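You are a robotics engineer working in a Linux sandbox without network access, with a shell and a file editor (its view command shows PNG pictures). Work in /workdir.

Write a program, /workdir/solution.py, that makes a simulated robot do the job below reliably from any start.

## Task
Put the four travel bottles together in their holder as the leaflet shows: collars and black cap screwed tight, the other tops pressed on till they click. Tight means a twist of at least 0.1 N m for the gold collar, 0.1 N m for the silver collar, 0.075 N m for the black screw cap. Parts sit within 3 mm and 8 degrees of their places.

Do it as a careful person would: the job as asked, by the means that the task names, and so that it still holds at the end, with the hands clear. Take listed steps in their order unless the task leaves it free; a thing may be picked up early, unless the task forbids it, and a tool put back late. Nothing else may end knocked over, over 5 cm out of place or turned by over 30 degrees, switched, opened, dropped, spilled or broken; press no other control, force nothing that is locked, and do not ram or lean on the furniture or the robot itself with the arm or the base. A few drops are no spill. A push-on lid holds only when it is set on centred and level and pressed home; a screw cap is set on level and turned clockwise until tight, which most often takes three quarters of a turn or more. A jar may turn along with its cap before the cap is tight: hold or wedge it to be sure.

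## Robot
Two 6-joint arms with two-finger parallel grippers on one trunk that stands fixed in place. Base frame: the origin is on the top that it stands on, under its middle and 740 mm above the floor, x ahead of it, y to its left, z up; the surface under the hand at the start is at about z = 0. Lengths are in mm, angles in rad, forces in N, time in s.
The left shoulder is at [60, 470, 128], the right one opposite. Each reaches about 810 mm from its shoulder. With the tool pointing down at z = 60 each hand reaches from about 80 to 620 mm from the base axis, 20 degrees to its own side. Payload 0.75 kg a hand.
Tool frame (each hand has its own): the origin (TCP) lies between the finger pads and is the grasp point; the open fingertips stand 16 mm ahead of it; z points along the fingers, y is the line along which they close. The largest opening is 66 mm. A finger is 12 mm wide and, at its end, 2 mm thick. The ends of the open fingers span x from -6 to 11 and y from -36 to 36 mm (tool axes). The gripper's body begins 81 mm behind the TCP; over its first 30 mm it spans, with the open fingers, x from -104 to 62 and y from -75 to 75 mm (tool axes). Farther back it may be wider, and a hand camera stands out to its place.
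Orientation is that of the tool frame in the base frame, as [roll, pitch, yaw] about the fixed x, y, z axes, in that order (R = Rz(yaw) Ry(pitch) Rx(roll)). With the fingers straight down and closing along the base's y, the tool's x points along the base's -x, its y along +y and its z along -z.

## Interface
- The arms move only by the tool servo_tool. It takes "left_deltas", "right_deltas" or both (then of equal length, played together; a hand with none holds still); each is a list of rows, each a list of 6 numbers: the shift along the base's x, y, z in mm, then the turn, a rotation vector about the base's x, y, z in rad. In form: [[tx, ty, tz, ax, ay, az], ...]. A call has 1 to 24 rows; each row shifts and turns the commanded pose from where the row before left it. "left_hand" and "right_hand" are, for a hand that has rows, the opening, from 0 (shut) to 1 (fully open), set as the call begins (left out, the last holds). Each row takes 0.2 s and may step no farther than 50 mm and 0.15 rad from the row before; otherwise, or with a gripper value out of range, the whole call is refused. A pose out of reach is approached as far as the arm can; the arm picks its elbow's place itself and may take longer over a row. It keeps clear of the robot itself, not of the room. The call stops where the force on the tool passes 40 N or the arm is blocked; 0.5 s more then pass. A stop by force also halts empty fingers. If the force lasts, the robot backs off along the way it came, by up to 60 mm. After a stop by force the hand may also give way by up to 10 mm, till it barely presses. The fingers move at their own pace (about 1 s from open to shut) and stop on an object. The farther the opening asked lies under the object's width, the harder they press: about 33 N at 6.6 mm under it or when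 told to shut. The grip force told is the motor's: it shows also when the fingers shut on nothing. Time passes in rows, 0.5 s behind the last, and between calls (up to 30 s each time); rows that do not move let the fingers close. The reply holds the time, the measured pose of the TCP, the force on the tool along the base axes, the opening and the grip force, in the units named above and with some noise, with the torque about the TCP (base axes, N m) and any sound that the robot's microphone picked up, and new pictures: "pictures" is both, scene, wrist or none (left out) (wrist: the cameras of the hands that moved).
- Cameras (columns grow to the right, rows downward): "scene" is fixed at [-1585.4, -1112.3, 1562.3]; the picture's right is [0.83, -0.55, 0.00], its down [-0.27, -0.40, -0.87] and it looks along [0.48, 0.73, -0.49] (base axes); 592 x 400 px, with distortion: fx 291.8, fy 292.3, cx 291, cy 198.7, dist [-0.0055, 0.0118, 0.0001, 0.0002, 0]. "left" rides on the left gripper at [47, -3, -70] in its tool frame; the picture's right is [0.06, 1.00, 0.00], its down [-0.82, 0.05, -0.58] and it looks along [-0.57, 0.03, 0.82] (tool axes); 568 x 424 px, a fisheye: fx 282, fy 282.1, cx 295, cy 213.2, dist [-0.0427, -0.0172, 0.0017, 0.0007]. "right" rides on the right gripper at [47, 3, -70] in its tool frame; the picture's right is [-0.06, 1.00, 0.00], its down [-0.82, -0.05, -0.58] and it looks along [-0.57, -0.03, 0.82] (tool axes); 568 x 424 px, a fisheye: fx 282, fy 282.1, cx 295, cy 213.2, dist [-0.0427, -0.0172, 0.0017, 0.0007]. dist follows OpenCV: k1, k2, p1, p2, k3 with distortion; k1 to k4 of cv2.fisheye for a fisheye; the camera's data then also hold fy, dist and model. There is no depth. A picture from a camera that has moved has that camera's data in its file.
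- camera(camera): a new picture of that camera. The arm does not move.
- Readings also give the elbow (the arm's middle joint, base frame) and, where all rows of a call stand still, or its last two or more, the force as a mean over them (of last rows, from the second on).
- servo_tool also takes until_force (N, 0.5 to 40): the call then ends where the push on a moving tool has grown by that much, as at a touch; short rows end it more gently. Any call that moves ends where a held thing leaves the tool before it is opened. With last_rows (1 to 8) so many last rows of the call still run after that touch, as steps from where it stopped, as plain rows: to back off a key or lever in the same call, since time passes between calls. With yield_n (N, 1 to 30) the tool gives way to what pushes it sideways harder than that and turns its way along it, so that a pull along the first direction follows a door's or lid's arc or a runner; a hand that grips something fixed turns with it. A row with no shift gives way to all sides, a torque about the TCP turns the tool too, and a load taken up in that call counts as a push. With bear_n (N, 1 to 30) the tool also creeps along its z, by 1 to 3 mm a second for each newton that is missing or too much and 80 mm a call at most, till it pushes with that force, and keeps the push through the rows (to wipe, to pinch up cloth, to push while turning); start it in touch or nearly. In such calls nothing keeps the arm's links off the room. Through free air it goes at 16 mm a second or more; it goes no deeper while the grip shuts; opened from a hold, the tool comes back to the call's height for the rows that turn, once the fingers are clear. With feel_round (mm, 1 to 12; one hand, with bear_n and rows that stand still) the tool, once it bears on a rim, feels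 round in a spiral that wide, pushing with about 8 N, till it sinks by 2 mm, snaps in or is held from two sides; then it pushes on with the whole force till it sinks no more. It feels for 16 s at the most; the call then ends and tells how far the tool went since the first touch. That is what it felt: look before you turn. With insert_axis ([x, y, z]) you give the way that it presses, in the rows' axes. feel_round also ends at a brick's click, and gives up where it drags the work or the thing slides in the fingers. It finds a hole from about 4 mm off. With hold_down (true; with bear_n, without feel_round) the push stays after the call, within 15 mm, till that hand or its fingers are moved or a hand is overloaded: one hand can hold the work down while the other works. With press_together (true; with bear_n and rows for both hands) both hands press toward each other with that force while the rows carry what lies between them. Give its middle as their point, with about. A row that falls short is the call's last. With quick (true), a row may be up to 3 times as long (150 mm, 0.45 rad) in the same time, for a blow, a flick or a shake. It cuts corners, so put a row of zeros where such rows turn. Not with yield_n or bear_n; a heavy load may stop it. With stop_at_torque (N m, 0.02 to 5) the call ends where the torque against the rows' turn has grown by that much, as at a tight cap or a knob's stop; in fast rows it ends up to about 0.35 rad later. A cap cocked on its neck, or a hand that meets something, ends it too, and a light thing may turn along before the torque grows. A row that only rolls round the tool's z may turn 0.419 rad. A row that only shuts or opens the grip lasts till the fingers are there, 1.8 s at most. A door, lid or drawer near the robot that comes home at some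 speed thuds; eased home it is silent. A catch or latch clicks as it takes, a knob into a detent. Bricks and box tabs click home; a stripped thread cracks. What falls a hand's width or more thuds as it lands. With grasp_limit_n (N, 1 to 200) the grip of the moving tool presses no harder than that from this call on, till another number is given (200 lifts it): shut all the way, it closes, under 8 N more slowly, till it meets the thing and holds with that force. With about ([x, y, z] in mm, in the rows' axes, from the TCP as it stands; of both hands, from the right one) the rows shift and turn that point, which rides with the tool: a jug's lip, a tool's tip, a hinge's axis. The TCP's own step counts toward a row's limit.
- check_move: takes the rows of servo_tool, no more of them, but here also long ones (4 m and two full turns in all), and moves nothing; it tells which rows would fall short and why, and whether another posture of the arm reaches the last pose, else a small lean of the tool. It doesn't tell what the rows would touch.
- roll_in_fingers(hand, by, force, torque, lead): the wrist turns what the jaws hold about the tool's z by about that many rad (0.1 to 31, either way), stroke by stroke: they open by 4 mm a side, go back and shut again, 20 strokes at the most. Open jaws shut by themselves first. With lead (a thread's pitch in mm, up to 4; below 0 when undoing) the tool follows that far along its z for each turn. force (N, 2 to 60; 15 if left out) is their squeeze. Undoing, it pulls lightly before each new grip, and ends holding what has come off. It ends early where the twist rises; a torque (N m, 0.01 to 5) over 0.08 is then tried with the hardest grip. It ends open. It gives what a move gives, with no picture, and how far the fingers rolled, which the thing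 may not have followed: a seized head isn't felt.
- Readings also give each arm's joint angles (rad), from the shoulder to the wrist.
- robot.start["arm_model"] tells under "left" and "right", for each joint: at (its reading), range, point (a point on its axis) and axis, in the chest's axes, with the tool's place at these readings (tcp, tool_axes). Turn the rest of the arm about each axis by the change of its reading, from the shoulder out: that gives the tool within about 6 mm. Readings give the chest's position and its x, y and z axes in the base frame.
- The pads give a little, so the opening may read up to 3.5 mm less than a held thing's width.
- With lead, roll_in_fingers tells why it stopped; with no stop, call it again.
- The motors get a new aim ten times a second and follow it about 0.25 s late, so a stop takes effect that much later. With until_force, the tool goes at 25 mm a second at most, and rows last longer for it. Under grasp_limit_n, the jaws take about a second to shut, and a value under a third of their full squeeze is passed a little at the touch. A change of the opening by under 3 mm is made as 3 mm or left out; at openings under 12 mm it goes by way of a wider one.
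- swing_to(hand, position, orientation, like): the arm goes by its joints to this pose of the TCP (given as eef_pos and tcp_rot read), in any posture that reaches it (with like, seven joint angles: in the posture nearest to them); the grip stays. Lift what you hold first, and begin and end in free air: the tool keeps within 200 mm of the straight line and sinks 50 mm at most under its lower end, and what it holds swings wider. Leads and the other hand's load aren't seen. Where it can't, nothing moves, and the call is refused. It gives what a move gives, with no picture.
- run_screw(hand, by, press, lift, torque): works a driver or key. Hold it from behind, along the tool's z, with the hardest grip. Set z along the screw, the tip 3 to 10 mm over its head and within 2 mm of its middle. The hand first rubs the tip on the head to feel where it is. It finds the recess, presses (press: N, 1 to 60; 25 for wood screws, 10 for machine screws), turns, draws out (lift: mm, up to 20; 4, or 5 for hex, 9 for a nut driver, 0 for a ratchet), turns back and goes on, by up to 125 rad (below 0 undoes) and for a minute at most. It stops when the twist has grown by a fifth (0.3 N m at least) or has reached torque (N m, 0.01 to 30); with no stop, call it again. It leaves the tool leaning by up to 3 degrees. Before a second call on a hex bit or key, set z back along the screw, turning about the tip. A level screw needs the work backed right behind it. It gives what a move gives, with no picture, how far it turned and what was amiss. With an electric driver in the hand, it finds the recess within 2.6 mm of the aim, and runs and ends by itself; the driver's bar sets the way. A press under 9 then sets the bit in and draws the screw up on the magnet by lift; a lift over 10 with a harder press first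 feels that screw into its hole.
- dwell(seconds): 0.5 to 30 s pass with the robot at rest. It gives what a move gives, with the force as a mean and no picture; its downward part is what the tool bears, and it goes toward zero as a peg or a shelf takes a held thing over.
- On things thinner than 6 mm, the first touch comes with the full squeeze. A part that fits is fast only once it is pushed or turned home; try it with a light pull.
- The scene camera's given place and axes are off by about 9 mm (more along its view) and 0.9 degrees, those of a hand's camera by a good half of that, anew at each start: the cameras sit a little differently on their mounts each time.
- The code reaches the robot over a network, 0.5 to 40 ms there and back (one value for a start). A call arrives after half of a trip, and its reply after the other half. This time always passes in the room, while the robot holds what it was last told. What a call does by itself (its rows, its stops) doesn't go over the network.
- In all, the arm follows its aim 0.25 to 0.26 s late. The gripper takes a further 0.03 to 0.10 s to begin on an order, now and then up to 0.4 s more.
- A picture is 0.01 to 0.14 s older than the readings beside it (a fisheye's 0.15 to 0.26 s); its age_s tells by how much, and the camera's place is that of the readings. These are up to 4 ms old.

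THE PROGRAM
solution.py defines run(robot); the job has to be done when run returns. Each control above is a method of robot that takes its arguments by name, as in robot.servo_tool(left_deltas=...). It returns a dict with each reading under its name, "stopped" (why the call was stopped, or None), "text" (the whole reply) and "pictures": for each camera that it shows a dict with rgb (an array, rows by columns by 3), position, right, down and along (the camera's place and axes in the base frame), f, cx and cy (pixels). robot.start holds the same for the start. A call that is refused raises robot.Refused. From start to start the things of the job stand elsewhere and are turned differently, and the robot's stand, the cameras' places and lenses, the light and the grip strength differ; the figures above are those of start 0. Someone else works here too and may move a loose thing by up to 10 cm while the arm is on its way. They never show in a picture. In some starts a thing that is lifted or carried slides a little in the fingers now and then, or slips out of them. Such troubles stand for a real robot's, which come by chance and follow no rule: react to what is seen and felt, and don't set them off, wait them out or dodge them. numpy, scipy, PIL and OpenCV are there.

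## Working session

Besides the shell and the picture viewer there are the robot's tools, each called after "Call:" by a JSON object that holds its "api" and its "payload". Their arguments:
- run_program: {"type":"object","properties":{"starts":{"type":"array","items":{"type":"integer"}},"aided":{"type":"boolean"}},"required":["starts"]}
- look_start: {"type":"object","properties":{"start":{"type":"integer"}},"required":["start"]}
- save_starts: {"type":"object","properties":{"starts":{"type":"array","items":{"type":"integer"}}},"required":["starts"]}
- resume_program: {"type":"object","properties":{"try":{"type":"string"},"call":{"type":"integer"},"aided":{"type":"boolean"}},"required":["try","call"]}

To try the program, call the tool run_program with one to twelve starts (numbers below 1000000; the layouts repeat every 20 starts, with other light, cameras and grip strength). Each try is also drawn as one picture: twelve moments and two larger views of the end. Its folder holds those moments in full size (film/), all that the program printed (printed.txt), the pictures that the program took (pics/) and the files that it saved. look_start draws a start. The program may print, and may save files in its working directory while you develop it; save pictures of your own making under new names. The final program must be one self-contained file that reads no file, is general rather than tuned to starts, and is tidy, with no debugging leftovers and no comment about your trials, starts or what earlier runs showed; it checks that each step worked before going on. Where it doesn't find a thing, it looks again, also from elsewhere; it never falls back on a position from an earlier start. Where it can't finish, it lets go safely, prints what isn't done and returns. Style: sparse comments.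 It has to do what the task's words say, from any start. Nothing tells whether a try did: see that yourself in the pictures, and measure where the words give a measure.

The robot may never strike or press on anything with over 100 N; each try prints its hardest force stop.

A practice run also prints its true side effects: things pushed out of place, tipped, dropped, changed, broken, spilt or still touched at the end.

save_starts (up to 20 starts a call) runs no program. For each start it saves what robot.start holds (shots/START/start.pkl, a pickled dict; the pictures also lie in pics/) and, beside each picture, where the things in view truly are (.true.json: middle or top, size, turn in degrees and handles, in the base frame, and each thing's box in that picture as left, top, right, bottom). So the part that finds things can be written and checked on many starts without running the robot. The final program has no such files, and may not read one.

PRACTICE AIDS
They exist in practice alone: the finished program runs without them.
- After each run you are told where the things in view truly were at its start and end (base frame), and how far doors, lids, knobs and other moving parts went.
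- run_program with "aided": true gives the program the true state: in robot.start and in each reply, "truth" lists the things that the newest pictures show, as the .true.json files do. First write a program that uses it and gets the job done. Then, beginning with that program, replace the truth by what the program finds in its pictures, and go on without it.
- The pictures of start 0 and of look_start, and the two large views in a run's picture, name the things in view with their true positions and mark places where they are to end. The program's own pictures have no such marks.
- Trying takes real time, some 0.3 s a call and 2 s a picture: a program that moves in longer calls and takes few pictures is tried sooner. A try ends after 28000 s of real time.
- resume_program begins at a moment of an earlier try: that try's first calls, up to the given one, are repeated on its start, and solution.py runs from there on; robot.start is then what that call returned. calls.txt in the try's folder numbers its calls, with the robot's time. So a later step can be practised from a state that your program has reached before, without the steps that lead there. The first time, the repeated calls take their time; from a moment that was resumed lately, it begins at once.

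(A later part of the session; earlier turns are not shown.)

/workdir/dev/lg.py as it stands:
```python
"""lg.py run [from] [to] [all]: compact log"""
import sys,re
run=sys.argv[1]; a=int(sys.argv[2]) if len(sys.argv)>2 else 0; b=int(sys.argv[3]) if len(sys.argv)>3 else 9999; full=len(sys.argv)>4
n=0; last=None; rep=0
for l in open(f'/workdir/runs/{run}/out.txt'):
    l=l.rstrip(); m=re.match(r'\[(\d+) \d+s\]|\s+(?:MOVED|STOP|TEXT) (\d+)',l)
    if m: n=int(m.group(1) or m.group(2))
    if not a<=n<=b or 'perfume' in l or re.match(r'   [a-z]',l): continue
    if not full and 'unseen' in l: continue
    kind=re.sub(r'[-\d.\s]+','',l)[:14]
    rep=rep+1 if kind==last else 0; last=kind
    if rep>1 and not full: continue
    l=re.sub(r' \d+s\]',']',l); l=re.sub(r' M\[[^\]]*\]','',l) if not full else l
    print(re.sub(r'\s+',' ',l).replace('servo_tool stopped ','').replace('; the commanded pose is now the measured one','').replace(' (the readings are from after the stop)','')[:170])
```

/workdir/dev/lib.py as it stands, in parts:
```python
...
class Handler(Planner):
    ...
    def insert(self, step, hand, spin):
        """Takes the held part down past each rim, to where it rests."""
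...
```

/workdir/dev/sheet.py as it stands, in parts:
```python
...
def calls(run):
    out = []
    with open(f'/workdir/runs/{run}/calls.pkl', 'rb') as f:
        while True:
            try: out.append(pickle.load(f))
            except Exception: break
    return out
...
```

```bash
cd /workdir && for s in 0 14; do echo == $s; python dev/lg.py 015_start$s | tail -42 | cut -c1-150; done; ls runs | tail -20; cat dev/show.py; cat dev/rp.py
```

```text
== 0
[372] silver collar take left 0 [290 -51 z72 tilt0] (290 -55 z71 yaw-174 tilt0)
[407] stroke False 29 med 0.14 max 0.18 [0.1 0.12 0.1 0.14 0.15] F[ 3 -8 9] op 22.7 33N
[410] left [ 1.5 2.1 -2.9] (290 -55 z69 yaw-142 tilt0) (290 -55 z8 yaw180 tilt0)
[410] silver collar take left 0 [288 -49 z64 tilt1] (290 -55 z69 yaw-142 tilt0)
[440] stroke True 50 med 0.14 max 0.18 [0.13 0.08 0.07 0.33 0.3 ] F[-5 9 -5] op 22.3 34N
[443] left FAST [-5.1 4.5 -0.2] (290 -55 z67 yaw3 tilt0) (290 -55 z8 yaw179 tilt0)
[443] end? [-0.7 -0.71]
 MOVED 446 black screw cap [347.0, -191.0, 11.0] [390.0, -268.0, 11.0] -135.0 -118.0 90
[446] TROUBLE Lost('not where it was') F[0 1 4] op 65.9 0N
[450] found black screw cap 0.83 [391 -264 z11 tilt90] (390 -268 z-2 yaw-118 tilt90)
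[450] end? [-0.88 0.48]
[452] end: [ 0.88 -0.47]
[452] black screw cap take right 52 [392 -264 z11 tilt90] (390 -268 z-2 yaw-118 tilt90)
[469] left [-0.1 -0. 3.9] (290 -113 z76 yaw-3 tilt0) (290 -113 z8 yaw-90 tilt0)
[469] black screw cap take right 0 [290 -109 z76 tilt0] (290 -113 z76 yaw-3 tilt0)
[503] stroke False 30 med 0.14 max 0.18 [0.11 0.11 0.11 0.14 0.14] F[1 0 8] op 20.2 33N
[506] left [-0.2 0.1 2. ] (290 -113 z73 yaw33 tilt0) (290 -113 z8 yaw-91 tilt0)
[506] black screw cap take right 0 [290 -109 z74 tilt0] (290 -113 z73 yaw33 tilt0)
[532] stroke True 50 med 0.14 max 0.19 [0.19 0.14 0.17 0.24 0.3 ] F[-3 -4 -3] op 20.9 33N
[535] left FAST [-0. -0.4 -0.7] (290 -113 z72 yaw-175 tilt0) (290 -113 z8 yaw-91 tilt0)
[535] spray head take right 0 [128 -50 z-0 tilt0] (127 -56 z0 yaw-122 tilt0)
[550] peck 7.5 (0, 0) z 7.6 F[ 8 16 5] op 13.0 33N (290 12 z105 yaw-47 tilt1) (290 11 z8 yaw-180 tilt1)
[554] peck 7.5 (0, 0) z 6.5 F[ 5 13 9] op 13.0 33N (292 12 z105 yaw-47 tilt1) (291 11 z8 yaw-179 tilt2)
[604] TROUBLE Trouble('will not go in') F[ -5 -11 -3] op 13.0 33N
 TEXT 613 heard: snap
[613] peck 7.5 (0, 0) z 19.7 F[ 2 4 24] op 13.0 33N (294 17 z117 yaw-18 tilt0) (294 16 z26 yaw-157 tilt1)
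[621] peck 7.5 (0, 0) z 18.6 F[ 3 5 26] op 13.3 33N (294 17 z117 yaw-17 tilt1) (294 16 z26 yaw-157 tilt1)
[694] in hand off [ 0.8 -0. -2.2] 5deg [295 26 z117 tilt3] (295 22 z116 yaw-19 tilt5)
[701] peck 7.5 (-3, 0) z 17.1 F[ 3 7 29] op 13.0 33N (296 24 z117 yaw-19 tilt2) (296 23 z26 yaw-157 tilt0)
[702] TROUBLE Trouble('will not go in') F[ -5 -12 4] op 13.0 33N
 STOP 703 in row 11 (right hand): the force on the tool passed its limit at 48 N
[703] TROUBLE Trouble('stopped on the way') F[ 0 -1 0] op 11.2 33N
 STOP 704 in row 5 (right hand): the force on the tool passed its limit at 49 N
[704] TROUBLE Trouble('stopped on the way') F[-1 -6 -1] op 11.2 33N
 STOP 705 in row 5 (right hand): the force on the tool passed its limit at 45 N
[705] TROUBLE Trouble('stopped on the way') F[1 2 2] op 11.2 33N
 STOP 706 in row 5 (right hand): the force on the tool passed its limit at 43 N
[706] TROUBLE Trouble('stopped on the way') F[1 1 3] op 11.2 33N
 STOP 707 in row 5 (right hand): the force on the tool passed its limit at 45 N
[707] TROUBLE Trouble('stopped on the way') F[0 3 4] op 11.2 33N
[707] FAILED spray head
cpu 37.657696617
== 14
[499] in hand off [-0.7 -0.1 -2.9] 1deg [285 62 z111 tilt1] (287 61 z111 yaw-77 tilt1)
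[501] peck 7.5 (-3, 0) z 6.0 F[ 8 20 5] op 13.0 27N (290 61 z105 yaw-78 tilt0) (290 60 z8 yaw-90 tilt1)
[502] TROUBLE Trouble('will not go in') F[ -6 -19 -5] op 13.0 27N
[504] in hand off [-0.7 -0.1 -2.9] 1deg [284 60 z124 tilt0] (287 58 z123 yaw57 tilt1)
[505] in hand off [-0.7 -0.1 -2.9] 1deg [285 62 z123 tilt2] (287 61 z122 yaw50 tilt2)
 TEXT 512 heard: snap
[512] peck 7.5 (0, 0) z 17.9 F[ 5 8 21] op 13.0 27N (291 62 z117 yaw50 tilt2) (288 61 z25 yaw156 tilt3)
[513] in hand off [-1.3 -0.1 -3.3] 3deg [287 63 z117 tilt3] (289 61 z117 yaw50 tilt3)
[520] peck 7.5 (0, 0) z 17.7 F[ 4 4 22] op 13.0 27N (291 62 z117 yaw50 tilt1) (288 61 z25 yaw156 tilt3)
[521] in hand off [-0.8 0. -3.8] 4deg [286 63 z117 tilt1] (289 61 z117 yaw50 tilt1)
[528] peck 7.5 (1, 0) z 17.9 F[-1 -1 21] op 13.0 27N (290 62 z117 yaw50 tilt0) (288 61 z25 yaw156 tilt3)
[529] in hand off [-0.7 0.1 -3.9] 3deg [288 64 z116 tilt2] (290 62 z117 yaw50 tilt1)
[536] peck 7.5 (-1, 0) z 14.1 F[ 0 0 21] op 12.4 26N (291 63 z117 yaw52 tilt3) (288 61 z25 yaw156 tilt3)
[537] in hand off [-2.2 0. -6.2] 16deg [288 63 z115 tilt12] (290 62 z117 yaw52 tilt4)
[544] peck 7.5 (0, 1) z 16.0 F[ 4 4 20] op 12.6 27N (289 66 z117 yaw52 tilt3) (287 63 z26 yaw156 tilt3)
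[545] in hand off [-1. 0.1 -6.3] 11deg [285 63 z114 tilt6] (286 62 z117 yaw53 tilt2)
[552] peck 7.5 (0, -1) z 16.7 F[ 4 4 20] op 12.4 27N (287 65 z117 yaw46 tilt3) (286 62 z26 yaw154 tilt2)
[553] in hand off [-0.9 0.2 -6.3] 12deg [287 64 z114 tilt1] (288 62 z117 yaw46 tilt4)
[560] peck 7.5 (2, 0) z 15.4 F[ 4 5 20] op 12.4 27N (292 63 z117 yaw42 tilt4) (288 62 z25 yaw154 tilt4)
[561] in hand off [-0.9 0.2 -6.3] 12deg [287 65 z115 tilt1] (289 64 z117 yaw43 tilt4)
[568] peck 7.5 (-2, 0) z 16.6 F[ 3 0 19] op 12.4 27N (291 68 z117 yaw41 tilt3) (288 64 z25 yaw154 tilt5)
[569] in hand off [-0.6 0.3 -6.8] 11deg [289 68 z115 tilt1] (291 67 z117 yaw42 tilt4)
[576] peck 7.5 (0, 2) z 16.4 F[ 1 0 19] op 12.4 27N (290 69 z117 yaw41 tilt5) (287 64 z26 yaw154 tilt5)
[577] in hand off [-0.6 0.3 -6.8] 11deg [284 64 z114 tilt1] (286 63 z116 yaw41 tilt7)
[584] peck 7.5 (0, -2) z 15.1 F[ 5 5 20] op 12.4 28N (286 64 z116 yaw39 tilt5) (286 62 z26 yaw153 tilt1)
[585] in hand off [-0.6 0.3 -6.8] 11deg [284 64 z113 tilt1] (286 63 z116 yaw39 tilt6)
[592] peck 7.5 (3, 0) z 14.8 F[ 3 4 20] op 12.4 27N (287 63 z116 yaw38 tilt6) (286 62 z26 yaw153 tilt1)
[593] in hand off [-0.1 0.2 -7.1] 10deg [285 65 z115 tilt3] (286 64 z116 yaw39 tilt7)
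[600] peck 7.5 (-3, 0) z 16.1 F[ 1 -2 19] op 12.4 27N (288 68 z117 yaw38 tilt7) (287 64 z26 yaw154 tilt3)
[601] TROUBLE Trouble('will not go in') F[-4 -9 -4] op 12.4 27N
 STOP 603 in row 9 (right hand): the force on the tool passed its limit at 48 N
[603] TROUBLE Trouble('stopped on the way') F[1 4 2] op 10.9 28N
 STOP 604 in row 4 (right hand): the force on the tool passed its limit at 56 N
[604] TROUBLE Trouble('stopped on the way') F[1 1 0] op 10.9 27N
 STOP 605 in row 4 (right hand): the force on the tool passed its limit at 58 N
[605] TROUBLE Trouble('stopped on the way') F[1 3 1] op 10.9 27N
 STOP 606 in row 4 (right hand): the force on the tool passed its limit at 58 N
[606] TROUBLE Trouble('stopped on the way') F[0 5 3] op 10.9 27N
 STOP 607 in row 4 (right hand): the force on the tool passed its limit at 53 N
[607] TROUBLE Trouble('stopped on the way') F[1 6 2] op 10.9 27N
[607] FAILED spray head
cpu 32.962305655
007_start9
008_start0
008_start11
008_start14
008_start2
009_start0
009_start14
010_start0
010_start14
011_start0
012_start0
013_start0
014_start0
014_start14
015_start0
015_start1
015_start12
015_start14
015_start17
015_start7
"""show.py run idx,idx,... size cols [names] [pad]: overlays of the noted state"""
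import sys; sys.path.insert(0,'/workdir/dev')
from rp import *
ims=[]
for run,ids in zip(sys.argv[1].split('+'),sys.argv[2].split('+')):
    sg,V,tr=load2(run); sc=sg.scene; byi={(v.idx,v.h):v for v in V}; LL=looks(run); B={b.name:b for b in sc.bodies}
    for i in map(int,ids.split(',')):
        L=[L for L in LL if L[0]==i]; v=[v for v in V if v.idx==i][0]
        if not L: ims.append(zoom(dict(rgb=v.rgb),(150,90,410,350),int(sys.argv[3])/260,.8,grid=0)); continue
        L=L[-1]; set_state(sc,L); names=(sys.argv[5] if len(sys.argv)>5 and sys.argv[5] else L[2]).split(',')
        ims.append(draw(sc,byi[L[0],L[1]],[B[n] for n in names if n in B],box=int(sys.argv[3]),pad=int(sys.argv[6]) if len(sys.argv)>6 else 25,gamma=.8))
tile(ims,'/tmp/o.png',int(sys.argv[4]))
import sys, json, time, pickle; sys.path.insert(0,'/workdir/dev')
from lib import *
import lib
from sheet import calls, pics, zoom
np.set_printoptions(precision=2,suppress=True,linewidth=220)
class Fake:
    def __init__(s,start): s.start=start
def load(run, make=None):
    import os
    if os.path.exists(f'/workdir/runs/{run}/log.pkl'):
        d=pickle.load(open(f'/workdir/runs/{run}/log.pkl','rb')); R=[d['start']]+[e['r'] for e in d['log']]; off=-1
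    else: R=[c[2] for c in calls(run)]; off=0
    link=Link(Fake(R[0]))
    B=make() if make else [Body('holder',HOLDER),Body('rack',RACK),Body('leaflet',LEAFLET)]+[Body(n,s) for n,s in SHAPES.items()]
    sc=Scene(link,B); V=[]; truth={}
    for i,r in enumerate(R):
        if 'time_s' in r: link.reply=r
        for t in r.get('truth') or []: truth.setdefault(t['name'],t)
        for h,p in r.get('pictures',{}).items():
            if h!='scene': v=sc.view(h,p); v.idx=i+off; v.truth={t['name']:t for t in r.get('truth') or []}; V.append(v)
    return sc,V,{b.name:b for b in B},truth
def draw(sc,view,bodies,z=3,box=None,gamma=1,fits=(),pad=14):
    pts=[]
    for b in bodies:
        if b.T is None: continue
        T=sc.relative(view,b)[0]; pts.append(outline(view.lens,b.shape,T,[] if b.shape is JAWS else sc.others(view,b),b.hand==view.h)[0])
    pts=np.vstack(pts+[np.zeros((0,2))]); pts=np.array([567,423])-pts
    if box is None: box=(0,0,568,424)
    elif np.isscalar(box):
        c=(pts.min(0)+pts.max(0))/2 if len(pts) else np.array([284,212]); size=int(min(424,max(30,np.ptp(pts,axis=0).max()+2*pad))) if len(pts) else 424
        x=int(np.clip(c[0]-size/2,0,568-size)); y=int(np.clip(c[1]-size/2,0,424-size)); z=box/size; box=(x,y,x+size,y+size)
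    im=zoom(dict(rgb=view.rgb),box,z,gamma,grid=0)
    for p in (pts-box[:2]+.5)*z-.5: cv2.circle(im,tuple((p*16).astype(int)),16,(0,255,0),-1,cv2.LINE_AA,4)
    cv2.putText(im,f'{view.idx}{view.h[0]}',(2,12),0,.45,(0,255,255),1)
    return im
def tile(ims,path,cols):
    h,w=max(i.shape[0] for i in ims),max(i.shape[1] for i in ims)
    ims=[cv2.copyMakeBorder(i,0,h-i.shape[0],0,w-i.shape[1],0) for i in ims]
    while len(ims)%cols: ims.append(ims[0]*0)
    cv2.imwrite(path,np.vstack([np.hstack(ims[k:k+cols]) for k in range(0,len(ims),cols)]))
def anchor(sc,V,B,verbose=False,jaws=True):
    holder=B['holder']; found=[]
    for v in V:
        s=Search(sc,[v]); score,T,scale=s.fixture(holder,(.92,1,1.08))
        if score<.3: 
            if verbose: print(v.idx,'score %.2f'%score)
            continue
        C=s.cameras[0]; T=shifted(T,(C[:3,3]-T[:3,3]-26*UP)*(1-1/scale)); G=inv(C)@T
        f=Fit(v.lens,v.image(),HOLDER,G,spread(5,3),sc.others(v))
        if verbose: print(v.idx,'score %.2f'%score,T[:2,3],scale,'q %.2f n %d'%(f.quality,f.count))
        if f.quality>.6 and f.count>100: found.append((v,holder,f))
    sc.put(holder,pose(p=[*np.median([(sc.camera(v)[0]@f.T)[:2,3] for v,b,f in found],0),0]),spread((50,50,0),(0,0,5)))
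    if jaws:
      for h in HANDS:
        for v in [v for v in V if v.h==h and v.openings[h]>65][:3]:
            T,H=sc.relative(v,sc.jaws[h]); f=sc.fit(v,v.image(),sc.jaws[h])
            if verbose: print('jaws',h,'q %.2f'%f.quality,f.count,twist_to(T,f.T)*[1,1,1,57,57,57])
            if f.quality>.5: sc.absorb(v,sc.jaws[h],f)
    P=sc.P.copy()
    for v,b,f in found:
        soft=np.linalg.inv(np.eye(6)+f.information@spread(1,1.5)); f.information,f.pull=soft@f.information,soft@f.pull; sc.absorb(v,b,f)
    for k in range(2):
        found=[(v,holder,sc.fit(v,v.image(),holder,spread(1,.3))) for v in V]
        found=[x for x in found if x[2].quality>.6 and x[2].count>60]
        sc.P=P.copy()
        for v,b,f in found: sc.absorb(v,b,f)
    return found
from scipy.spatial import cKDTree
def shape_rates(make,p,free,eps=.01):
    base=make(p); E=base.edges; out=[]
    for k in free:
        q=np.array(p,float); q[k]+=eps; F=make(q).edges
        key=lambda X:np.c_[X[:,:3],3*abs(X[:,3:6])]
        j=cKDTree(key(F)).query(key(E))[1]; d=F[j,:3]-E[:,:3]; d-=F[j,3:6]*(d*F[j,3:6]).sum(1)[:,None]
        d[norm(d)>5*eps]=0; out.append(d/eps)
    return base,np.stack(out,-1)
def fit_rows(view,shape,f,others):
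    uv,n,J,rows,inner=outline(view.lens,shape,f.T,others)
    assert len(rows)==len(f.rows)
    return J,rows,inner,n
def draw_fit(view,f,size=560,gamma=1,pad=10):
    uv=np.array([567,423])-f.uv; c=(uv.min(0)+uv.max(0))/2; s=int(min(424,max(30,np.ptp(uv,axis=0).max()+2*pad)))
    x=int(np.clip(c[0]-s/2,0,568-s)); y=int(np.clip(c[1]-s/2,0,424-s)); z=size/s
    im=zoom(dict(rgb=view.rgb),(x,y,x+s,y+s),z,gamma,grid=0)
    for p,g in zip((uv-(x,y)+.5)*z-.5,f.found): cv2.circle(im,tuple((p*16).astype(int)),18,(0,255,0) if g>.4 else (0,0,255),-1,cv2.LINE_AA,4)
    cv2.putText(im,f'{view.idx}{view.h[0]} q{f.quality:.2f}',(2,12),0,.45,(0,255,255),1)
    return im
def load2(run):
    S=[]
    import os
    if os.path.exists(f'/workdir/runs/{run}/log.pkl'):
        d=pickle.load(open(f'/workdir/runs/{run}/log.pkl','rb')); R=[d['start']]+[e['r'] for e in d['log']]; off=-1
    else: R=[c[2] for c in calls(run)]; off=0
    link=Link(Fake(R[0])); sg=Sight(link); sc=sg.scene; V=[]; truth={}
    for i,r in enumerate(R):
        if 'time_s' in r: link.reply=r
        for t in r.get('truth') or []: truth.setdefault(t['name'],t)
        for h,p in r.get('pictures',{}).items():
            if h!='scene': v=sc.view(h,p); v.idx=i+off; v.truth={t['name']:t for t in r.get('truth') or []}; V.append(v)
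    return sg,V,truth
def looks(run):
    out=[]
    with open(f'/workdir/runs/{run}/looks.pkl','rb') as f:
        while True:
            try: out.append(pickle.load(f))
            except Exception: break
    return out
def set_state(sc,L):
    sc.x=L[3].copy(); sc.seen_from=dict(L[4])
    for b,(T,h) in zip(sc.bodies,L[5]): b.T,b.hand=T,h
```

```bash
cd /workdir && cat > dev/tt.py <<'E'
"""tt.py run from to name,name: truth trace"""
import sys; sys.path.insert(0,'/workdir/dev')
from sheet import calls
import numpy as np
run,a,b=sys.argv[1],int(sys.argv[2]),int(sys.argv[3]); names=sys.argv[4].split(',')
last=None
for i,(n,k,r) in enumerate(calls(run)):
    if not a<=i<=b: continue
    T={t['name']:t for t in r.get('truth') or []}
    s=' '.join('(%g %g z%g y%g t%g)'%(*T[n]['centre'][:2],T[n]['foot_top_z'][0],T[n]['yaw'],T[n]['tilt']) if n in T else '-' for n in names)
    h='left' if 'left_deltas' in k else 'right'
    hd=[l for l in r.get('text','').splitlines() if l.startswith('heard')]
    if (T and s!=last) or hd or len(sys.argv)>5: print(i,h[0],np.array(r.get(h+'_eef_pos',[])),np.round(r.get(h+'_ft_force',[])).astype(int),r.get(h+'_opening'),s if T else '',*hd)
    if T: last=s
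E
python dev/tt.py 015_start0 544 606 'spray head,spray bottle' | cut -c1-140; python dev/tt.py 015_start14 440 506 'spray head,spray bottle' | cut -c1-140
```

```text
544 r [293.5   9.2 140.9] [ -8 -16  -4] 13.0 (291 12 z124 y-48 t0) (290 10 z8 y180 t0)
545 r [293.5   9.4 124.9] [ 9 18  2] 13.0 (291 12 z109 y-48 t0) (290 10 z8 y180 t0)
546 r [293.3   9.2 124.4] [ 9 19  2] 13.0 (291 12 z108 y-48 t0) (290 10 z8 y180 t0)
547 r [293.2   9.2 124.9] [ 9 19  3] 13.0 (291 12 z109 y-48 t0) (290 10 z8 y180 t0)
548 r [293.1   9.1 125.4] [ 9 19  1] 13.0 (291 12 z109 y-48 t1) (290 10 z8 y180 t0)
549 r [292.2   8.1 125.3] [ 3  6 -2] 13.0 (290 11 z109 y-48 t0) (290 10 z8 y180 t0)
550 r [292.4   8.8 121.3] [ 8 16  5] 13.0 (290 12 z105 y-47 t1) (290 11 z8 y-180 t1)
551 r [292.3   8.  125.5] [ -7 -15  -4] 13.0 (290 11 z109 y-47 t1) (290 10 z12 y-180 t1)
552 r [292.4   9.  127.6] [ -8 -15  -4] 13.0 (290 12 z111 y-47 t1) (290 11 z14 y-179 t1)
553 r [293.3   9.  127.1] [1 0 3] 13.0 (291 12 z111 y-47 t1) (291 11 z14 y-179 t1)
554 r [294.    9.5 121. ] [ 5 13  9] 13.0 (292 12 z105 y-47 t1) (291 11 z8 y-179 t2)
555 r [293.6  10.4 125. ] [ -8 -16  -4] 13.0 (291 13 z109 y-47 t1) (290 11 z12 y-180 t2)
556 r [293.8  12.2 127. ] [ -9 -17  -5] 13.0 (291 15 z111 y-47 t1) (290 12 z13 y-180 t3)
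557 r [294.4  12.2 121.5] [ 8 16  4] 13.0 (292 15 z105 y-47 t1) (291 12 z8 y-180 t4)
558 r [293.1  10.2 125. ] [-1  0 -6] 13.0 (291 13 z109 y-47 t1) (290 11 z12 y-180 t2)
559 r [293.   10.6 121.1] [ 6 13  4] 13.0 (291 14 z105 y-47 t1) (290 11 z8 y-180 t2)
560 r [292.4  11.5 127.8] [ -8 -17  -4] 13.0 (290 14 z111 y-47 t1) (290 11 z15 y-180 t3)
561 r [292.6  12.4 121.3] [ 6 17  6] 13.0 (290 15 z105 y-47 t0) (290 12 z8 y-180 t3)
562 r [293.4  11.4 127.6] [ -8 -16  -4] 13.0 (291 14 z111 y-47 t1) (291 11 z14 y-180 t3)
563 r [294.2  11.3 129.7] [ -7 -13  -5] 13.0 (292 14 z113 y-47 t1) (291 11 z16 y-179 t3)
564 r [294.6  10.8 129.7] [-2 -4  0] 13.0 (292 14 z113 y-47 t1) (291 11 z16 y-180 t3)
565 r [294.1  11.1 129.7] [1 0 1] 13.0 (292 14 z113 y-46 t1) (290 11 z16 y-179 t3)
566 r [295.4  12.2 128.3] [4 9 2] 13.0 (293 15 z112 y-47 t1) (291 12 z14 y-180 t4)
567 r [293.8  10.7 128.2] [-1 -2 -1] 13.0 (292 14 z112 y-47 t1) (290 11 z15 y-180 t3)
568 r [295.5  12.7 121.6] [ 7 13  8] 13.0 (293 16 z105 y-47 t1) (291 12 z8 y-180 t4)
569 r [295.5  14.3 127.7] [ -8 -16  -5] 13.0 (293 17 z111 y-47 t1) (291 12 z13 y180 t5)
570 r [296.   16.3 122.1] [0 1 6] 13.0 (294 19 z106 y-48 t1) (291 13 z8 y180 t7)
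571 r [294.8  12.7 124.8] [10 19  1] 13.0 (292 15 z109 y-48 t1) (291 12 z11 y180 t4)
572 r [294.9  10.6 124.7] [10 19  2] 13.0 (293 13 z108 y-49 t1) (291 11 z11 y179 t3)
573 r [294.7  10.3 124.7] [10 18  1] 13.0 (292 13 z108 y-49 t1) (291 11 z11 y179 t3)
574 r [294.6  10.4 125.5] [ 8 17  0] 13.0 (292 13 z109 y-49 t1) (291 11 z12 y179 t3)
575 r [294.6  10.4 125.5] [ 8 17  0] 13.0 (292 13 z109 y-49 t1) (291 11 z12 y179 t2)
576 r [293.9   9.8 126.7] [10 19  1] 13.0 (292 12 z110 y-49 t1) (291 10 z13 y179 t2)
577 r [294.6  10.7 121.5] [ 8 16  3] 13.0 (292 14 z105 y-49 t1) (291 11 z8 y180 t3)
578 r [292.7  12.5 129.1] [ -8 -17  -4] 13.0 (290 15 z113 y-49 t1) (290 12 z15 y180 t3)
579 r [291.5  13.6 129.9] [-3 -8 -1] 13.0 (289 16 z114 y-47 t1) (290 12 z16 y-179 t4)
580 r [291.4  13.6 127.2] [ 9 20  1] 13.0 (289 16 z111 y-47 t1) (290 12 z13 y-179 t4)
581 r [292.1  13.  126.9] [ 8 16  0] 13.0 (290 16 z110 y-47 t1) (290 12 z13 y-179 t4)
585 r [292.4  13.5 121.8] [ 5 13  2] 13.0 (290 16 z105 y-47 t1) (290 12 z8 y-180 t4)
586 r [294.7  13.1 129. ] [ -8 -17  -5] 13.0 (292 16 z113 y-47 t1) (291 12 z15 y-180 t4)
587 r [295.2  13.  129.2] [ -8 -15  -4] 13.0 (293 16 z113 y-47 t1) (291 12 z15 y-179 t4)
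588 r [295.2  12.  129.2] [0 2 0] 13.0 (293 15 z113 y-47 t1) (291 12 z15 y-179 t3)
589 r [295.2  12.  129.2] [1 2 0] 13.0 (293 15 z113 y-47 t1) (291 12 z15 y-180 t3)
590 r [295.5  12.5 128.8] [4 7 3] 13.0 (293 15 z112 y-47 t1) (291 12 z15 y-180 t4)
592 r [297.1  11.6 128.9] [-2 -4 -1] 13.0 (295 14 z112 y-47 t2) (292 11 z14 y-180 t4)
593 r [296.3  13.1 121.8] [ 5 12  7] 13.0 (294 16 z106 y-47 t1) (292 12 z8 y180 t4)
594 r [296.6  15.5 128.2] [ -8 -17  -4] 13.0 (294 18 z112 y-47 t1) (292 13 z14 y180 t5)
595 r [297.   18.  128.9] [ -4 -12  -3] 13.0 (295 20 z112 y-49 t2) (292 13 z14 y179 t7)
596 r [296.3  17.1 126. ] [10 21  2] 13.0 (294 20 z109 y-49 t2) (291 13 z11 y179 t7)
597 r [296.6  15.2 126.1] [-1 -2 -5] 13.0 (294 18 z110 y-49 t2) (292 12 z12 y179 t5)
598 r [296.7  15.4 126.2] [-3 -3 -6] 13.0 (294 18 z110 y-49 t2) (292 12 z12 y179 t6)
599 r [297.   16.3 126.2] [ 3  5 -4] 13.0 (295 19 z110 y-49 t2) (292 13 z11 y180 t6)
600 r [297.6  17.4 123.4] [4 8 1] 13.0 (295 20 z107 y-49 t1) (292 13 z8 y180 t7)
601 r [295.3  12.6 127. ] [10 19  0] 13.0 (293 15 z110 y-49 t1) (291 12 z12 y180 t4)
602 r [294.2   9.  127.1] [ 2  4 -2] 13.0 (292 11 z111 y-49 t2) (290 10 z13 y180 t2)
603 r [294.9  10.3 121.7] [ 9 16  4] 13.0 (293 13 z105 y-49 t1) (291 11 z8 y180 t2)
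604 r [294.4  13.3 140. ] [ -5 -11  -3] 13.0 (292 16 z123 y-49 t2) (290 13 z26 y180 t3)
605 r [294.9  14.5 142.1] [ -8 -13  -4] 13.0 (292 17 z126 y-34 t1) (291 15 z28 y-165 t2)
606 r [295.4  12.1 138.8] [ -5 -10  -2] 13.0 (293 15 z122 y-18 t1) (293 14 z26 y-157 t1)
440 r [287.8 -64.2  98.5] [ 2  3 10] 20.6 (354 -69 z0 y146 t0) (290 59 z8 y-90 t0)
450 r [351.8 -70.5  18.3] [ -9 -11   0] 13.0 (354 -70 z0 y147 t0) (290 59 z8 y-90 t0)
451 r [352.  -69.6  46. ] [ 0  1 -6] 13.0 (354 -69 z27 y146 t0) (290 59 z8 y-90 t0)
452 r [296.7  45.1 159.3] [-1 -2  1] 13.0 (298 48 z144 y-94 t3) (290 59 z8 y-90 t0)
453 r [287.   55.8 134.9] [10 23  3] 13.0 (289 59 z120 y-78 t1) (290 59 z8 y-90 t0)
454 r [287.3  56.2 121.7] [ 9 23  3] 13.0 (290 60 z107 y-79 t1) (290 59 z8 y-90 t0)
455 r [287.5  57.1 118.7] [ 6 16  8] 13.0 (290 61 z104 y-79 t1) (290 60 z8 y-90 t0)
456 r [287.1  56.8 125.2] [ -7 -20  -5] 13.0 (289 60 z111 y-79 t0) (290 60 z14 y-90 t0)
457 r [286.4  57.  124.8] [ 3  9 -1] 13.0 (288 61 z110 y-79 t0) (289 60 z14 y-90 t1)
458 r [286.3  57.5 119.2] [ 8 19  6] 13.0 (288 61 z105 y-79 t1) (289 60 z8 y-90 t1)
459 r [284.   57.8 125.5] [ -7 -20  -6] 13.0 (286 61 z110 y-79 t1) (288 60 z13 y-90 t2)
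460 r [283.2  57.6 125.3] [ 6 15  1] 13.0 (285 61 z111 y-79 t0) (288 60 z13 y-90 t3)
461 r [283.7  57.8 119.9] [ 7 19  6] 13.0 (286 62 z105 y-79 t1) (289 60 z8 y-90 t3)
462 r [284.   58.  125.2] [ -7 -19  -6] 13.0 (286 62 z110 y-79 t0) (289 61 z13 y-90 t3)
463 r [284.   58.  125.2] [ -8 -20  -5] 13.0 (286 62 z110 y-79 t0) (289 61 z13 y-90 t2)
464 r [284.   58.  125.2] [ -7 -20  -5] 13.0 (286 62 z110 y-79 t0) (288 61 z13 y-90 t2)
465 r [285.7  57.4 125.6] [ -5 -13  -2] 13.0 (288 61 z111 y-79 t0) (290 61 z14 y-90 t2)
466 r [284.9  57.1 122.3] [ -7 -20  -5] 13.0 (287 61 z108 y-79 t0) (289 60 z11 y-90 t2)
467 r [285.3  58.8 123.4] [ 8 21  2] 13.0 (287 62 z109 y-79 t0) (289 61 z11 y-90 t2)
468 r [283.4  56.4 121.8] [ 1  6 -3] 13.0 (286 60 z107 y-79 t0) (288 60 z10 y-90 t3)
469 r [285.6  58.5 119.6] [ 6 17  4] 13.0 (288 62 z105 y-79 t1) (289 61 z8 y-90 t2)
470 r [284.2  57.1 125.3] [ -4 -12  -6] 13.0 (286 61 z111 y-78 t0) (288 60 z13 y-90 t2)
471 r [283.6  55.9 122.2] [ 8 22  3] 13.0 (286 59 z107 y-78 t0) (288 59 z10 y-90 t3)
472 r [283.7  56.3 124.4] [ 0 -1 -6] 13.0 (286 60 z110 y-78 t0) (288 60 z12 y-90 t2)
473 r [284.9  56.5 119.7] [4 9 2] 13.0 (287 60 z105 y-78 t1) (289 60 z8 y-90 t2)
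474 r [284.5  58.5 126.1] [ -7 -20  -6] 13.0 (287 62 z112 y-78 t0) (289 61 z14 y-90 t2)
475 r [287.8  58.7 118.9] [ 6 14 10] 13.0 (290 62 z104 y-78 t1) (290 61 z8 y-90 t1)
476 r [282.4  57.7 126. ] [ -4 -12  -6] 13.0 (285 61 z111 y-78 t0) (288 60 z14 y-90 t3)
477 r [281.4  57.3 125.9] [4 8 0] 13.0 (284 61 z111 y-78 t0) (288 60 z14 y-90 t4)
478 r [281.8  58.2 119.9] [ 7 20  7] 13.0 (284 62 z105 y-78 t0) (288 61 z8 y-90 t4)
479 r [283.8  57.8 126.5] [ -8 -20  -6] 13.0 (286 61 z112 y-77 t1) (289 61 z15 y-90 t3)
480 r [285.9  57.1 126.7] [ -6 -16  -4] 13.0 (288 61 z112 y-78 t1) (290 60 z16 y-90 t1)
481 r [287.3  58.5 118.5] [ 5 14 11] 13.0 (290 62 z104 y-78 t1) (290 61 z8 y-90 t1)
482 r [283.9  55.2 122.1] [-1  1 -6] 13.0 (286 59 z107 y-78 t1) (288 59 z11 y-90 t2)
483 r [283.6  54.4 121.1] [ 8 23  1] 13.0 (286 58 z106 y-77 t1) (288 59 z10 y-90 t3)
484 r [283.6  54.3 121.1] [ 8 23  2] 13.0 (286 58 z106 y-77 t1) (288 59 z9 y-90 t3)
485 r [283.6  54.3 121.4] [ 6 18  0] 13.0 (286 58 z107 y-77 t1) (288 59 z10 y-90 t3)
487 r [283.4  54.2 123.2] [ 7 23  2] 13.0 (286 58 z108 y-78 t1) (288 59 z11 y-90 t3)
488 r [283.8  54.1 119.6] [ 7 21  4] 13.0 (286 58 z105 y-77 t1) (289 59 z8 y-90 t3)
489 r [284.1  58.4 127.4] [ -7 -21  -6] 13.0 (286 62 z113 y-78 t1) (288 61 z16 y-90 t2)
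490 r [283.8  59.4 128.9] [ -7 -21  -6] 13.0 (286 63 z114 y-77 t0) (288 61 z17 y-90 t3)
492 r [282.7  59.9 125.1] [ 7 21  2] 13.0 (285 63 z110 y-77 t1) (288 61 z13 y-90 t4)
493 r [282.8  59.8 123.6] [ 5 15  0] 13.0 (285 63 z109 y-77 t1) (288 61 z11 y-90 t4)
494 r [284.5  60.4 119.9] [ 7 21  5] 13.0 (287 64 z105 y-77 t0) (289 61 z8 y-90 t3)
495 r [281.2  57.7 122.2] [ 8 23  1] 13.0 (283 61 z107 y-77 t0) (288 60 z10 y-90 t4)
496 r [279.9  57.5 123. ] [ 0  0 -6] 13.0 (282 61 z108 y-77 t1) (287 61 z11 y-90 t5)
497 r [280.1  57.6 125.3] [ 4 10 -1] 13.0 (282 61 z110 y-77 t1) (287 61 z13 y-90 t5)
498 r [280.7  58.  120.2] [ 7 20  6] 13.0 (283 62 z105 y-77 t1) (288 61 z8 y-90 t5)
499 r [284.8  57.8 125.6] [ -8 -19  -5] 13.0 (287 61 z111 y-77 t1) (289 60 z14 y-90 t2)
500 r [286.5  58.2 126.7] [ -7 -20  -5] 13.0 (288 62 z112 y-78 t0) (289 61 z15 y-90 t1)
501 r [287.4  57.7 119.5] [ 8 20  5] 13.0 (290 61 z105 y-78 t0) (290 60 z8 y-90 t1)
502 r [284.5  57.1 136.5] [ -6 -19  -5] 13.0 (287 60 z122 y-78 t0) (288 60 z25 y-90 t1)
503 r [285.5  55.1 139.6] [-1 -2 -3] 13.0 (289 60 z120 y142 t20) (286 65 z24 y-143 t5)
504 r [286.1  56.  143.8] [ 2  4 -2] 13.0 (287 58 z123 y57 t1) (286 59 z26 y156 t1)
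505 r [286.6  57.6 143. ] [5 8 7] 13.0 (287 61 z122 y50 t2) (286 60 z26 y156 t1)
506 r [288.1  57.7 142.1] [ -5 -11   6] 13.0 (288 60 z121 y49 t1) (287 60 z25 y156 t1)
```

```bash
cd /workdir && for s in 0 1 14 17; do echo == $s; grep -n -E "press|snap|left .*FAST" runs/015_start$s/out.txt | head -8 | cut -c1-170; done; ls runs/014_start0; grep -n -i -A12 "bulb" runs/014_start0/out.txt | tail -40 | cut -c1-170
```

```text
== 0
145:   TEXT 238 heard: snap
146:[238 389s]   press True F[ 2  2 22] M[-0.2   0.02 -0.02] op 11.9 33N
147:[241 393s]   left FAST [-0.1 -0.   0.5] (290 -113 z74 yaw-43 tilt0) (290 -113 z8 yaw-90 tilt0)
178:   TEXT 260 heard: snap
179:[260 423s]   press True F[-1 -1 19] M[-0.03  0.1   0.02] op 16.6 33N
181:[264 430s]   left FAST [-0.3  0.3 -0.2] (290 -170 z20 yaw-30 tilt0) (290 -170 z8 yaw1 tilt0)
207:[354 548s]   left FAST [-0.1 -0.3 -1.4] (290 10 z73 yaw10 tilt0) (290 10 z8 yaw180 tilt0)
220:[443 665s]   left FAST [-5.1  4.5 -0.2] (290 -55 z67 yaw3 tilt0) (290 -55 z8 yaw179 tilt0)
== 1
80:[138 298s]   press False F[ 6 10  6] M[-0.21 -0.03 -0.04] op 12.2 27N
84:[153 318s]   press False F[ 5 11  5] M[-0.15 -0.03 -0.01] op 12.2 27N
88:[165 335s]   press False F[ 5 12  5] M[-0.16 -0.02 -0.05] op 12.1 27N
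91:   TEXT 176 heard: snap
92:[176 351s]   press True F[ 5 13 27] M[-0.14  0.01 -0.03] op 12.2 27N
93:[179 355s]   left FAST [-0.1  0.   0.1] (290 36 z74 yaw121 tilt0) (290 36 z8 yaw1 tilt0)
115:   TEXT 195 heard: snap
116:[195 382s]   press True F[ 2  4 19] M[-0.17  0.15  0.04] op 16.6 27N
== 14
52:   TEXT 141 heard: snap
53:[141 274s]   press True F[ 2  6 19] M[-0.08  0.11  0.  ] op 12.2 27N
54:[144 278s]   left FAST [-0.1 -0.   0.2] (290 -63 z74 yaw120 tilt0) (290 -63 z8 yaw180 tilt0)
77:   TEXT 162 heard: snap
78:[162 307s]   press True F[ 1  4 24] M[-0.04  0.1  -0.1 ] op 16.4 27N
79:[165 311s]   left FAST [-0.3 -0.2 -0.6] (290 -120 z20 yaw-44 tilt0) (290 -120 z8 yaw-90 tilt0)
108:[256 433s]   left FAST [-0.3 -0.6 -0.9] (290 59 z73 yaw42 tilt0) (290 59 z8 yaw-90 tilt0)
120:[347 550s]   left FAST [-0.3  0.1 -1.1] (290 -5 z67 yaw-21 tilt0) (290 -5 z8 yaw89 tilt0)
== 17
156:   TEXT 171 heard: snap
157:[171 327s]   press True F[ -3 -10  19] M[ 0.12 -0.09 -0.02] op 11.9 33N
158:[174 331s]   left FAST [-0.1  0.   0.4] (240 37 z74 yaw-56 tilt0) (240 37 z8 yaw-90 tilt0)
182:   TEXT 191 heard: snap
183:[191 359s]   press True F[ 2  4 18] M[-0.1  -0.04 -0.03] op 16.2 33N
185:[195 365s]   left FAST [-0.4  0.2  0. ] (240 -20 z20 yaw-60 tilt0) (240 -20 z8 yaw-180 tilt0)
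231:[282 482s]   left FAST [-0.5 -0.4  0.6] (240 160 z73 yaw-143 tilt0) (240 160 z8 yaw-90 tilt0)
255:[368 596s]   left FAST [-1.3 -0.5  3.3] (239 89 z67 yaw-18 tilt6) (239 92 z9 yaw90 tilt6)
calls.pkl
calls.txt
ctl.txt
film
film.png
looks.pkl
out.txt
pics
printed.txt
solution.py
8:   red bulb         0.94 [ 0.76  3.1  -0.05]
9-   black screw cap  0.94 [ 0.73  3.57 -0.06]
10-   silver collar    0.91 [-0.48  4.13  0.13]
11-   spray head       0.82 [ 0.69  2.08 -0.05]
12-   roller ball      0.84 [ 0.54  3.51 -0.12]
13-[18 49s] spray bottle plan 0.16 left 15 0.1s (425 -16 z0 yaw166 tilt0)
14-[24 66s] held F[ 3 -3 -6] M[-0.16 -0.04 -0.06] op 17.6 33N in hand [ 0.6  -0.01 -0.41] [ 0.01  0.1  -0.  ]
15-[30 74s]   peck gate 18 0 at (-0.9 -1.1) z 13.7 turn [ 0.3 -0.2  0.1] F[-3  6  2] M[-0.1  -0.02 -0.18] op 17.6 33N
16-[31 76s] short 0.1 F[ 1 -2  7] M[ 0.37  0.18 -0.14] op 17.6 33N
17-[34 80s] done [-0.37 -0.54 -0.01] (289 10 z8 yaw-180 tilt0) None
18-[34 80s] dropper bottle plan 0.17 left 15 0.2s (235 13 z0 yaw124 tilt0)
19-[39 88s] held F[ 1 -5 -4] M[0.13 0.   0.11] op 14.8 33N in hand [ 0.13  0.09 -0.11] [-0.07  0.08  0.02]
20-[43 95s]   peck gate 18 0 at (1.1 -0.0) z 14.6 turn [0.4 0.3 0.1] F[-1 -2  4] M[0.15 0.05 0.07] op 14.8 33N
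--
129:[312 543s] red bulb plan 3.12 right -60 0.0s (427 -186 z-1 yaw-10 tilt88)
130-[318 558s] held F[-1  0 -7] M[ 0.12 -0.1   0.  ] op 15.8 15N in hand [-0.02  0.03  0.49] [-0.03  0.2  -0.05]
131-[322 570s]   peck gate 12 0 at (0.4 -1.1) z 9.7 turn [-0.1  0.3 -0.1] F[0 2 5] M[-0.2   0.09 -0.02] op 16.9 17N
132-[324 572s]   peck gate 12 1 at (0.4 -0.3) z 6.4 turn [-0.2  0.5 -0.1] F[0 2 4] M[-0.17  0.05 -0.05] op 16.9 17N
133-[325 573s] short 1.5 F[0 2 5] M[-0.15  0.13 -0.05] op 16.9 17N
134-[328 578s] rests [0.1  0.44 2.42] (290 -53 z83 yaw150 tilt0) (289 -55 z8 yaw90 tilt0)
135-[333 590s]   push 8 True [ 0.4  0.2 -0. ] F[-2 -3 12] M[ 0.16 -0.13 -0.03] op 16.6 33N (290 -53 z82 yaw150 tilt0) (289 -55 z8 yaw90 tilt0) 
136-   TEXT 334 heard: snap
137-[334 591s]   push 14 True [-0.1 -0.1 -1.1] F[ 2  3 18] M[-0.09  0.02 -0.05] op 16.6 33N (290 -53 z81 yaw150 tilt0) (289 -55 z8 yaw90 tilt0) 
138-[335 593s]   push 20 True [ 0.2 -0.4  0.2] F[ 0  0 24] M[-0.12  0.03 -0.04] op 16.6 32N (290 -53 z81 yaw150 tilt0) (289 -55 z8 yaw90 tilt0) 
139-[336 595s]   push 26 True [-0.3  0.6 -1.2] F[ 3  5 30] M[0.04 0.09 0.05] op 16.2 33N (290 -53 z81 yaw150 tilt0) (289 -55 z8 yaw90 tilt0) 
140-[337 596s]   push 31 True [ 0.1 -0.2 -2.1] F[-1 -3 30] M[ 0.21 -0.04  0.11] op 16.2 33N (290 -53 z81 yaw150 tilt0) (289 -55 z8 yaw90 tilt0) 
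141-[340 601s] done [-0.01  0.24  2.46] (290 -53 z81 yaw150 tilt0) (289 -55 z8 yaw90 tilt0)
```

```bash
cd /workdir && python dev/tt.py 015_start1 128 178 'roller ball,roller bottle' all | cut -c1-140; grep -n STOP runs/015_start1/out.txt | head -5
```

```text
128 r [277.4  39.1  93.5] [0 3 0] 12.1 (290 37 z77 y119 t1) (290 37 z8 y1 t1)
129 r [277.4  39.   93.5] [ 1  3 -2] 32.2 (290 37 z75 y121 t0) (290 37 z8 y1 t0)
130 r [277.6  39.3 127.7] [ 1 -2 -6] 32.2 (290 37 z75 y121 t0) (290 37 z8 y1 t0)
131 r [287.3  38.9 131.8] [10 24  4] 32.2 (290 37 z75 y121 t0) (290 37 z8 y1 t0)
132 r [286.4  37.8 118.3] [ 4  9 -1] 32.2 (290 37 z75 y121 t0) (290 37 z8 y1 t0)
133 r [287.   39.4 102.9] [ 9 21  2] 32.2 (290 37 z75 y121 t0) (290 37 z8 y1 t0)
134 r [286.7  38.8 101.3] [ 8 16  1] 12.2 (290 37 z75 y122 t0) (290 37 z8 y1 t0)
135 r [286.6  38.4 101. ] [ 4  8 14] 12.2 (290 36 z75 y122 t0) (290 37 z8 y1 t0)
136 r [286.3  38.5 101. ] [ 5 12 22] 12.2 (290 37 z75 y122 t1) (290 37 z8 y1 t0)
137 r [285.8  38.5  99. ] [ 6 15 27] 12.2 (290 37 z75 y122 t1) (290 37 z8 y1 t0)
138 r [285.8  38.6  99.4] [ 6 10  6] 12.2 (290 37 z75 y122 t2) (290 37 z8 y1 t0)
139 r [285.7  38.8  99.4] [4 8 4] 12.2 (290 37 z75 y122 t2) (290 37 z8 y1 t0)
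140 r [286.3  38.6  99.4] [2 4 2] 32.2 (290 37 z75 y122 t0) (290 37 z8 y1 t0)
141 r [287.2  38.1 133. ] [-10 -20  -6] 32.2 (290 37 z75 y122 t0) (290 37 z8 y1 t0)
142 r [287.   39.1 132.3] [ -7 -14  -4] 32.2 (290 37 z75 y122 t0) (290 37 z8 y1 t0)
143 r [286.7  39.3 117.6] [ 9 20  2] 32.2 (290 37 z75 y122 t0) (290 37 z8 y1 t0)
144 r [286.5  39.  100.8] [ 7 15  0] 32.2 (290 37 z75 y122 t0) (290 37 z8 y1 t0)
145 r [286.2  38.5 100.9] [ -5 -14  -4] 32.2 (290 37 z75 y122 t0) (290 37 z8 y1 t0)
146 r [287.4  39.5 104.5] [ -8 -20  -4] 32.2 (290 37 z75 y122 t0) (290 37 z8 y1 t0)
147 r [287.4  39.8 101.5] [10 22  2] 32.2 (290 37 z75 y122 t0) (290 37 z8 y1 t0)
148 r [288.   39.  102.4] [ 9 20  3] 12.2 (291 37 z75 y123 t1) (290 37 z8 y1 t1)
149 r [287.   38.6 101.9] [ -6 -12   9] 12.2 (290 36 z75 y123 t0) (290 37 z8 y1 t1)
150 r [286.9  39.4 101.8] [ 6 14 21] 12.2 (290 37 z75 y123 t0) (290 37 z8 y1 t0)
151 r [286.6  39.4 101.6] [ 3  7 23] 12.2 (290 37 z75 y123 t1) (290 37 z8 y1 t0)
152 r [286.3  39.1  98.8] [ 6 14 31] 12.2 (290 37 z75 y125 t1) (290 37 z8 y1 t0)
153 r [286.3  39.2  99.3] [ 5 11  5] 12.2 (290 37 z75 y125 t2) (290 37 z8 y1 t0)
154 r [286.4  39.5  99.3] [ 5 11  5] 12.2 (290 37 z75 y125 t2) (290 37 z8 y1 t0)
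155 r [287.1  39.1  99.5] [2 6 1] 32.2 (290 37 z75 y125 t0) (290 37 z8 y1 t0)
156 r [286.8  38.9 131.9] [-10 -20  -6] 32.2 (290 37 z75 y125 t0) (290 37 z8 y1 t0)
157 r [287.1  40.4 133.4] [0 0 2] 32.2 (290 37 z75 y125 t0) (290 37 z8 y1 t0)
158 r [288.5  38.8 119.2] [ 9 20  2] 32.2 (290 37 z75 y125 t0) (290 37 z8 y1 t0)
159 r [287.4  39.  101.9] [11 22  2] 32.2 (290 37 z75 y125 t0) (290 37 z8 y1 t0)
160 r [287.   38.2 101.6] [2 5 0] 12.1 (291 37 z75 y124 t0) (290 37 z8 y1 t0)
161 r [286.8  38.5 101.2] [ 2  6 14] 12.1 (290 37 z75 y124 t0) (290 37 z8 y1 t0)
162 r [286.8  38.3 101. ] [ 5 10 21] 12.1 (290 37 z75 y124 t0) (290 37 z8 y1 t0)
163 r [286.4  38.   99.4] [ 0  3 22] 12.0 (290 37 z75 y122 t1) (290 37 z8 y1 t0)
164 r [286.   37.9  99. ] [ 7 19 34] 12.1 (290 37 z75 y122 t2) (290 37 z8 y1 t0)
165 r [286.4  37.9  99.4] [ 5 12  5] 12.1 (290 37 z75 y122 t2) (290 37 z8 y1 t0)
166 r [286.3  38.1  99.4] [4 9 4] 12.1 (290 37 z75 y122 t2) (290 37 z8 y1 t0)
167 r [285.5  37.5 100.4] [-3 -6  0] 32.2 (290 37 z75 y120 t0) (290 37 z8 y1 t0)
168 r [285.   37.  133.2] [ -9 -21  -6] 32.2 (290 37 z75 y120 t0) (290 37 z8 y1 t0)
169 r [285.8  37.4 127.3] [ -6 -11  -5] 32.2 (290 37 z75 y120 t0) (290 37 z8 y1 t0)
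170 r [287.   38.  119.3] [11 23  3] 32.2 (290 37 z75 y120 t0) (290 37 z8 y1 t0)
171 r [287.3  39.4 103.8] [10 21  2] 32.2 (290 37 z75 y120 t0) (290 37 z8 y1 t0)
172 r [286.3  39.5 104.4] [ -9 -20  -4] 32.2 (290 37 z75 y120 t0) (290 37 z8 y1 t0)
173 r [287.1  39.7 104.7] [-4 -9  0] 12.2 (290 37 z75 y120 t0) (290 37 z8 y1 t0)
174 r [287.3  39.7 104.3] [ 6 12 17] 12.2 (290 37 z75 y120 t0) (290 37 z8 y1 t0)
175 r [287.1  39.5 104.2] [ 3  7 20] 12.2 (290 37 z75 y120 t0) (290 37 z8 y1 t0)
176 r [286.9  39.7 102.2] [ 5 13 27] 12.2 (290 37 z74 y121 t0) (290 37 z8 y1 t0) heard: snap
177 r [286.4  39.1 102.7] [-3 -6 -1] 12.2 (290 36 z74 y121 t0) (290 36 z8 y1 t0)
178 r [286.9  40.4 101. ] [ 4 10  2] 32.2 (290 36 z74 y121 t0) (290 36 z8 y1 t0)
79:   STOP 138 servo_tool stopped in row 4 (right hand): the force on the tool passed its limit at 40 N (the readings are from after the stop); the commanded pose is now the measured one
83:   STOP 153 servo_tool stopped in row 4 (right hand): the force on the tool passed its limit at 40 N (the readings are from after the stop); the commanded pose is now the measured one
87:   STOP 165 servo_tool stopped in row 2 (right hand): the force on the tool passed its limit at 40 N (the readings are from after the stop); the commanded pose is now the measured one
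```

```bash
cd /workdir && grep -l "left the tool" runs/*/out.txt; grep -c "" runs/015*/out.txt; for s in 7 12; do echo == $s; python dev/lg.py 015_start$s 0 120 | head -24 | cut -c1-150; done
```

```text
runs/014_start0/out.txt
runs/014_start14/out.txt
runs/015_start0/out.txt:330
runs/015_start1/out.txt:165
runs/015_start12/out.txt:208
runs/015_start14/out.txt:236
runs/015_start17/out.txt:1172
runs/015_start7/out.txt:42
== 7
[18] cal True True
[18] spray bottle take left 0 [297 358 z-0 tilt0] (295 356 z0 yaw131 tilt0)
[30] left [-0.2 0.1 -0. ] (290 60 z8 yaw90 tilt0) None
[30] dropper bottle take left 0 [356 5 z-0 tilt0] (353 4 z0 yaw-24 tilt0)
[47] left [-0.2 -0.6 -0. ] (290 -6 z8 yaw0 tilt0) None
[47] roller bottle take left 15 [180 308 z-0 tilt0] (179 307 z0 yaw-55 tilt0)
 MOVED 52 roller bottle [179.0, 307.0, 37.0] [175.0, 308.0, 37.0] -55.0 -24.0 1
[54] in hand off [ 1.8 -1.1 4.1] 2deg [292 -64 z56 tilt1] (289 -61 z59 yaw-60 tilt2)
[55] in hand off [ 2.1 -1.2 3.8] 2deg [293 -62 z32 tilt0] (291 -60 z35 yaw-63 tilt2)
[62] TROUBLE Lost('not where it was') F[-5 15 -1] op 65.7 0N
[85] TROUBLE Trouble('not found') F[ 0 -6 -3] op 66.0 0N
[87] found roller bottle 0.55 [264 -73 z12 tilt90] (268 -72 z19 yaw-68 tilt66)
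[87] TROUBLE Trouble('no way to grip it') F[-5 -9 -3] op 66.0 0N
[88] TROUBLE Trouble('no way to grip it') F[-5 -9 -2] op 66.0 0N
[92] FAILED roller bottle
cpu 17.531888345
== 12
[18] cal True False
[np.float64(0.95), np.float64(0.86), np.float64(0.83)]
[18] spray bottle take left 0 [208 339 z-0 tilt0] (211 337 z0 yaw132 tilt0)
[30] left [ 0.2 -0.3 -0. ] (240 9 z8 yaw90 tilt0) None
[30] dropper bottle take left 0 [369 244 z-0 tilt0] (372 242 z0 yaw95 tilt0)
[44] left [-0.1 -0.5 -0. ] (240 -56 z8 yaw90 tilt0) None
[44] roller bottle take left 15 [322 103 z-0 tilt0] (324 101 z0 yaw-160 tilt0)
[50] TROUBLE Trouble('missed') F[ 0 -1 -6] op 31.9 0N
[51] roller bottle take left 15 [322 102 z-0 tilt0] (322 100 z0 yaw-141 tilt0)
[57] TROUBLE Trouble('missed') F[-1 0 -6] op 32.9 0N
[58] roller bottle take left 15 [319 100 z-0 tilt0] (320 99 z0 yaw-137 tilt0)
[65] TROUBLE Trouble('missed') F[ 0 0 -6] op 32.7 0N
[66] roller bottle take left 15 [319 100 z-1 tilt0] (319 99 z0 yaw-131 tilt0)
[67] TROUBLE Trouble('not as it was') F[-1 -2 3] op 31.9 0N
[68] roller bottle take left 15 [317 100 z-1 tilt0] (319 99 z0 yaw-131 tilt0)
[76] TROUBLE Trouble('missed') F[ 0 -1 -5] op 32.7 0N
[77] roller bottle take left 15 [317 100 z-1 tilt0] (319 98 z0 yaw-130 tilt0)
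[84] TROUBLE Trouble('missed') F[-1 0 -6] op 32.7 0N
[85] roller bottle take left 15 [317 100 z-1 tilt0] (319 98 z0 yaw-131 tilt0)
[92] TROUBLE Trouble('missed') F[ 0 0 -6] op 32.7 0N
[93] FAILED roller bottle
cpu 13.394756303
```

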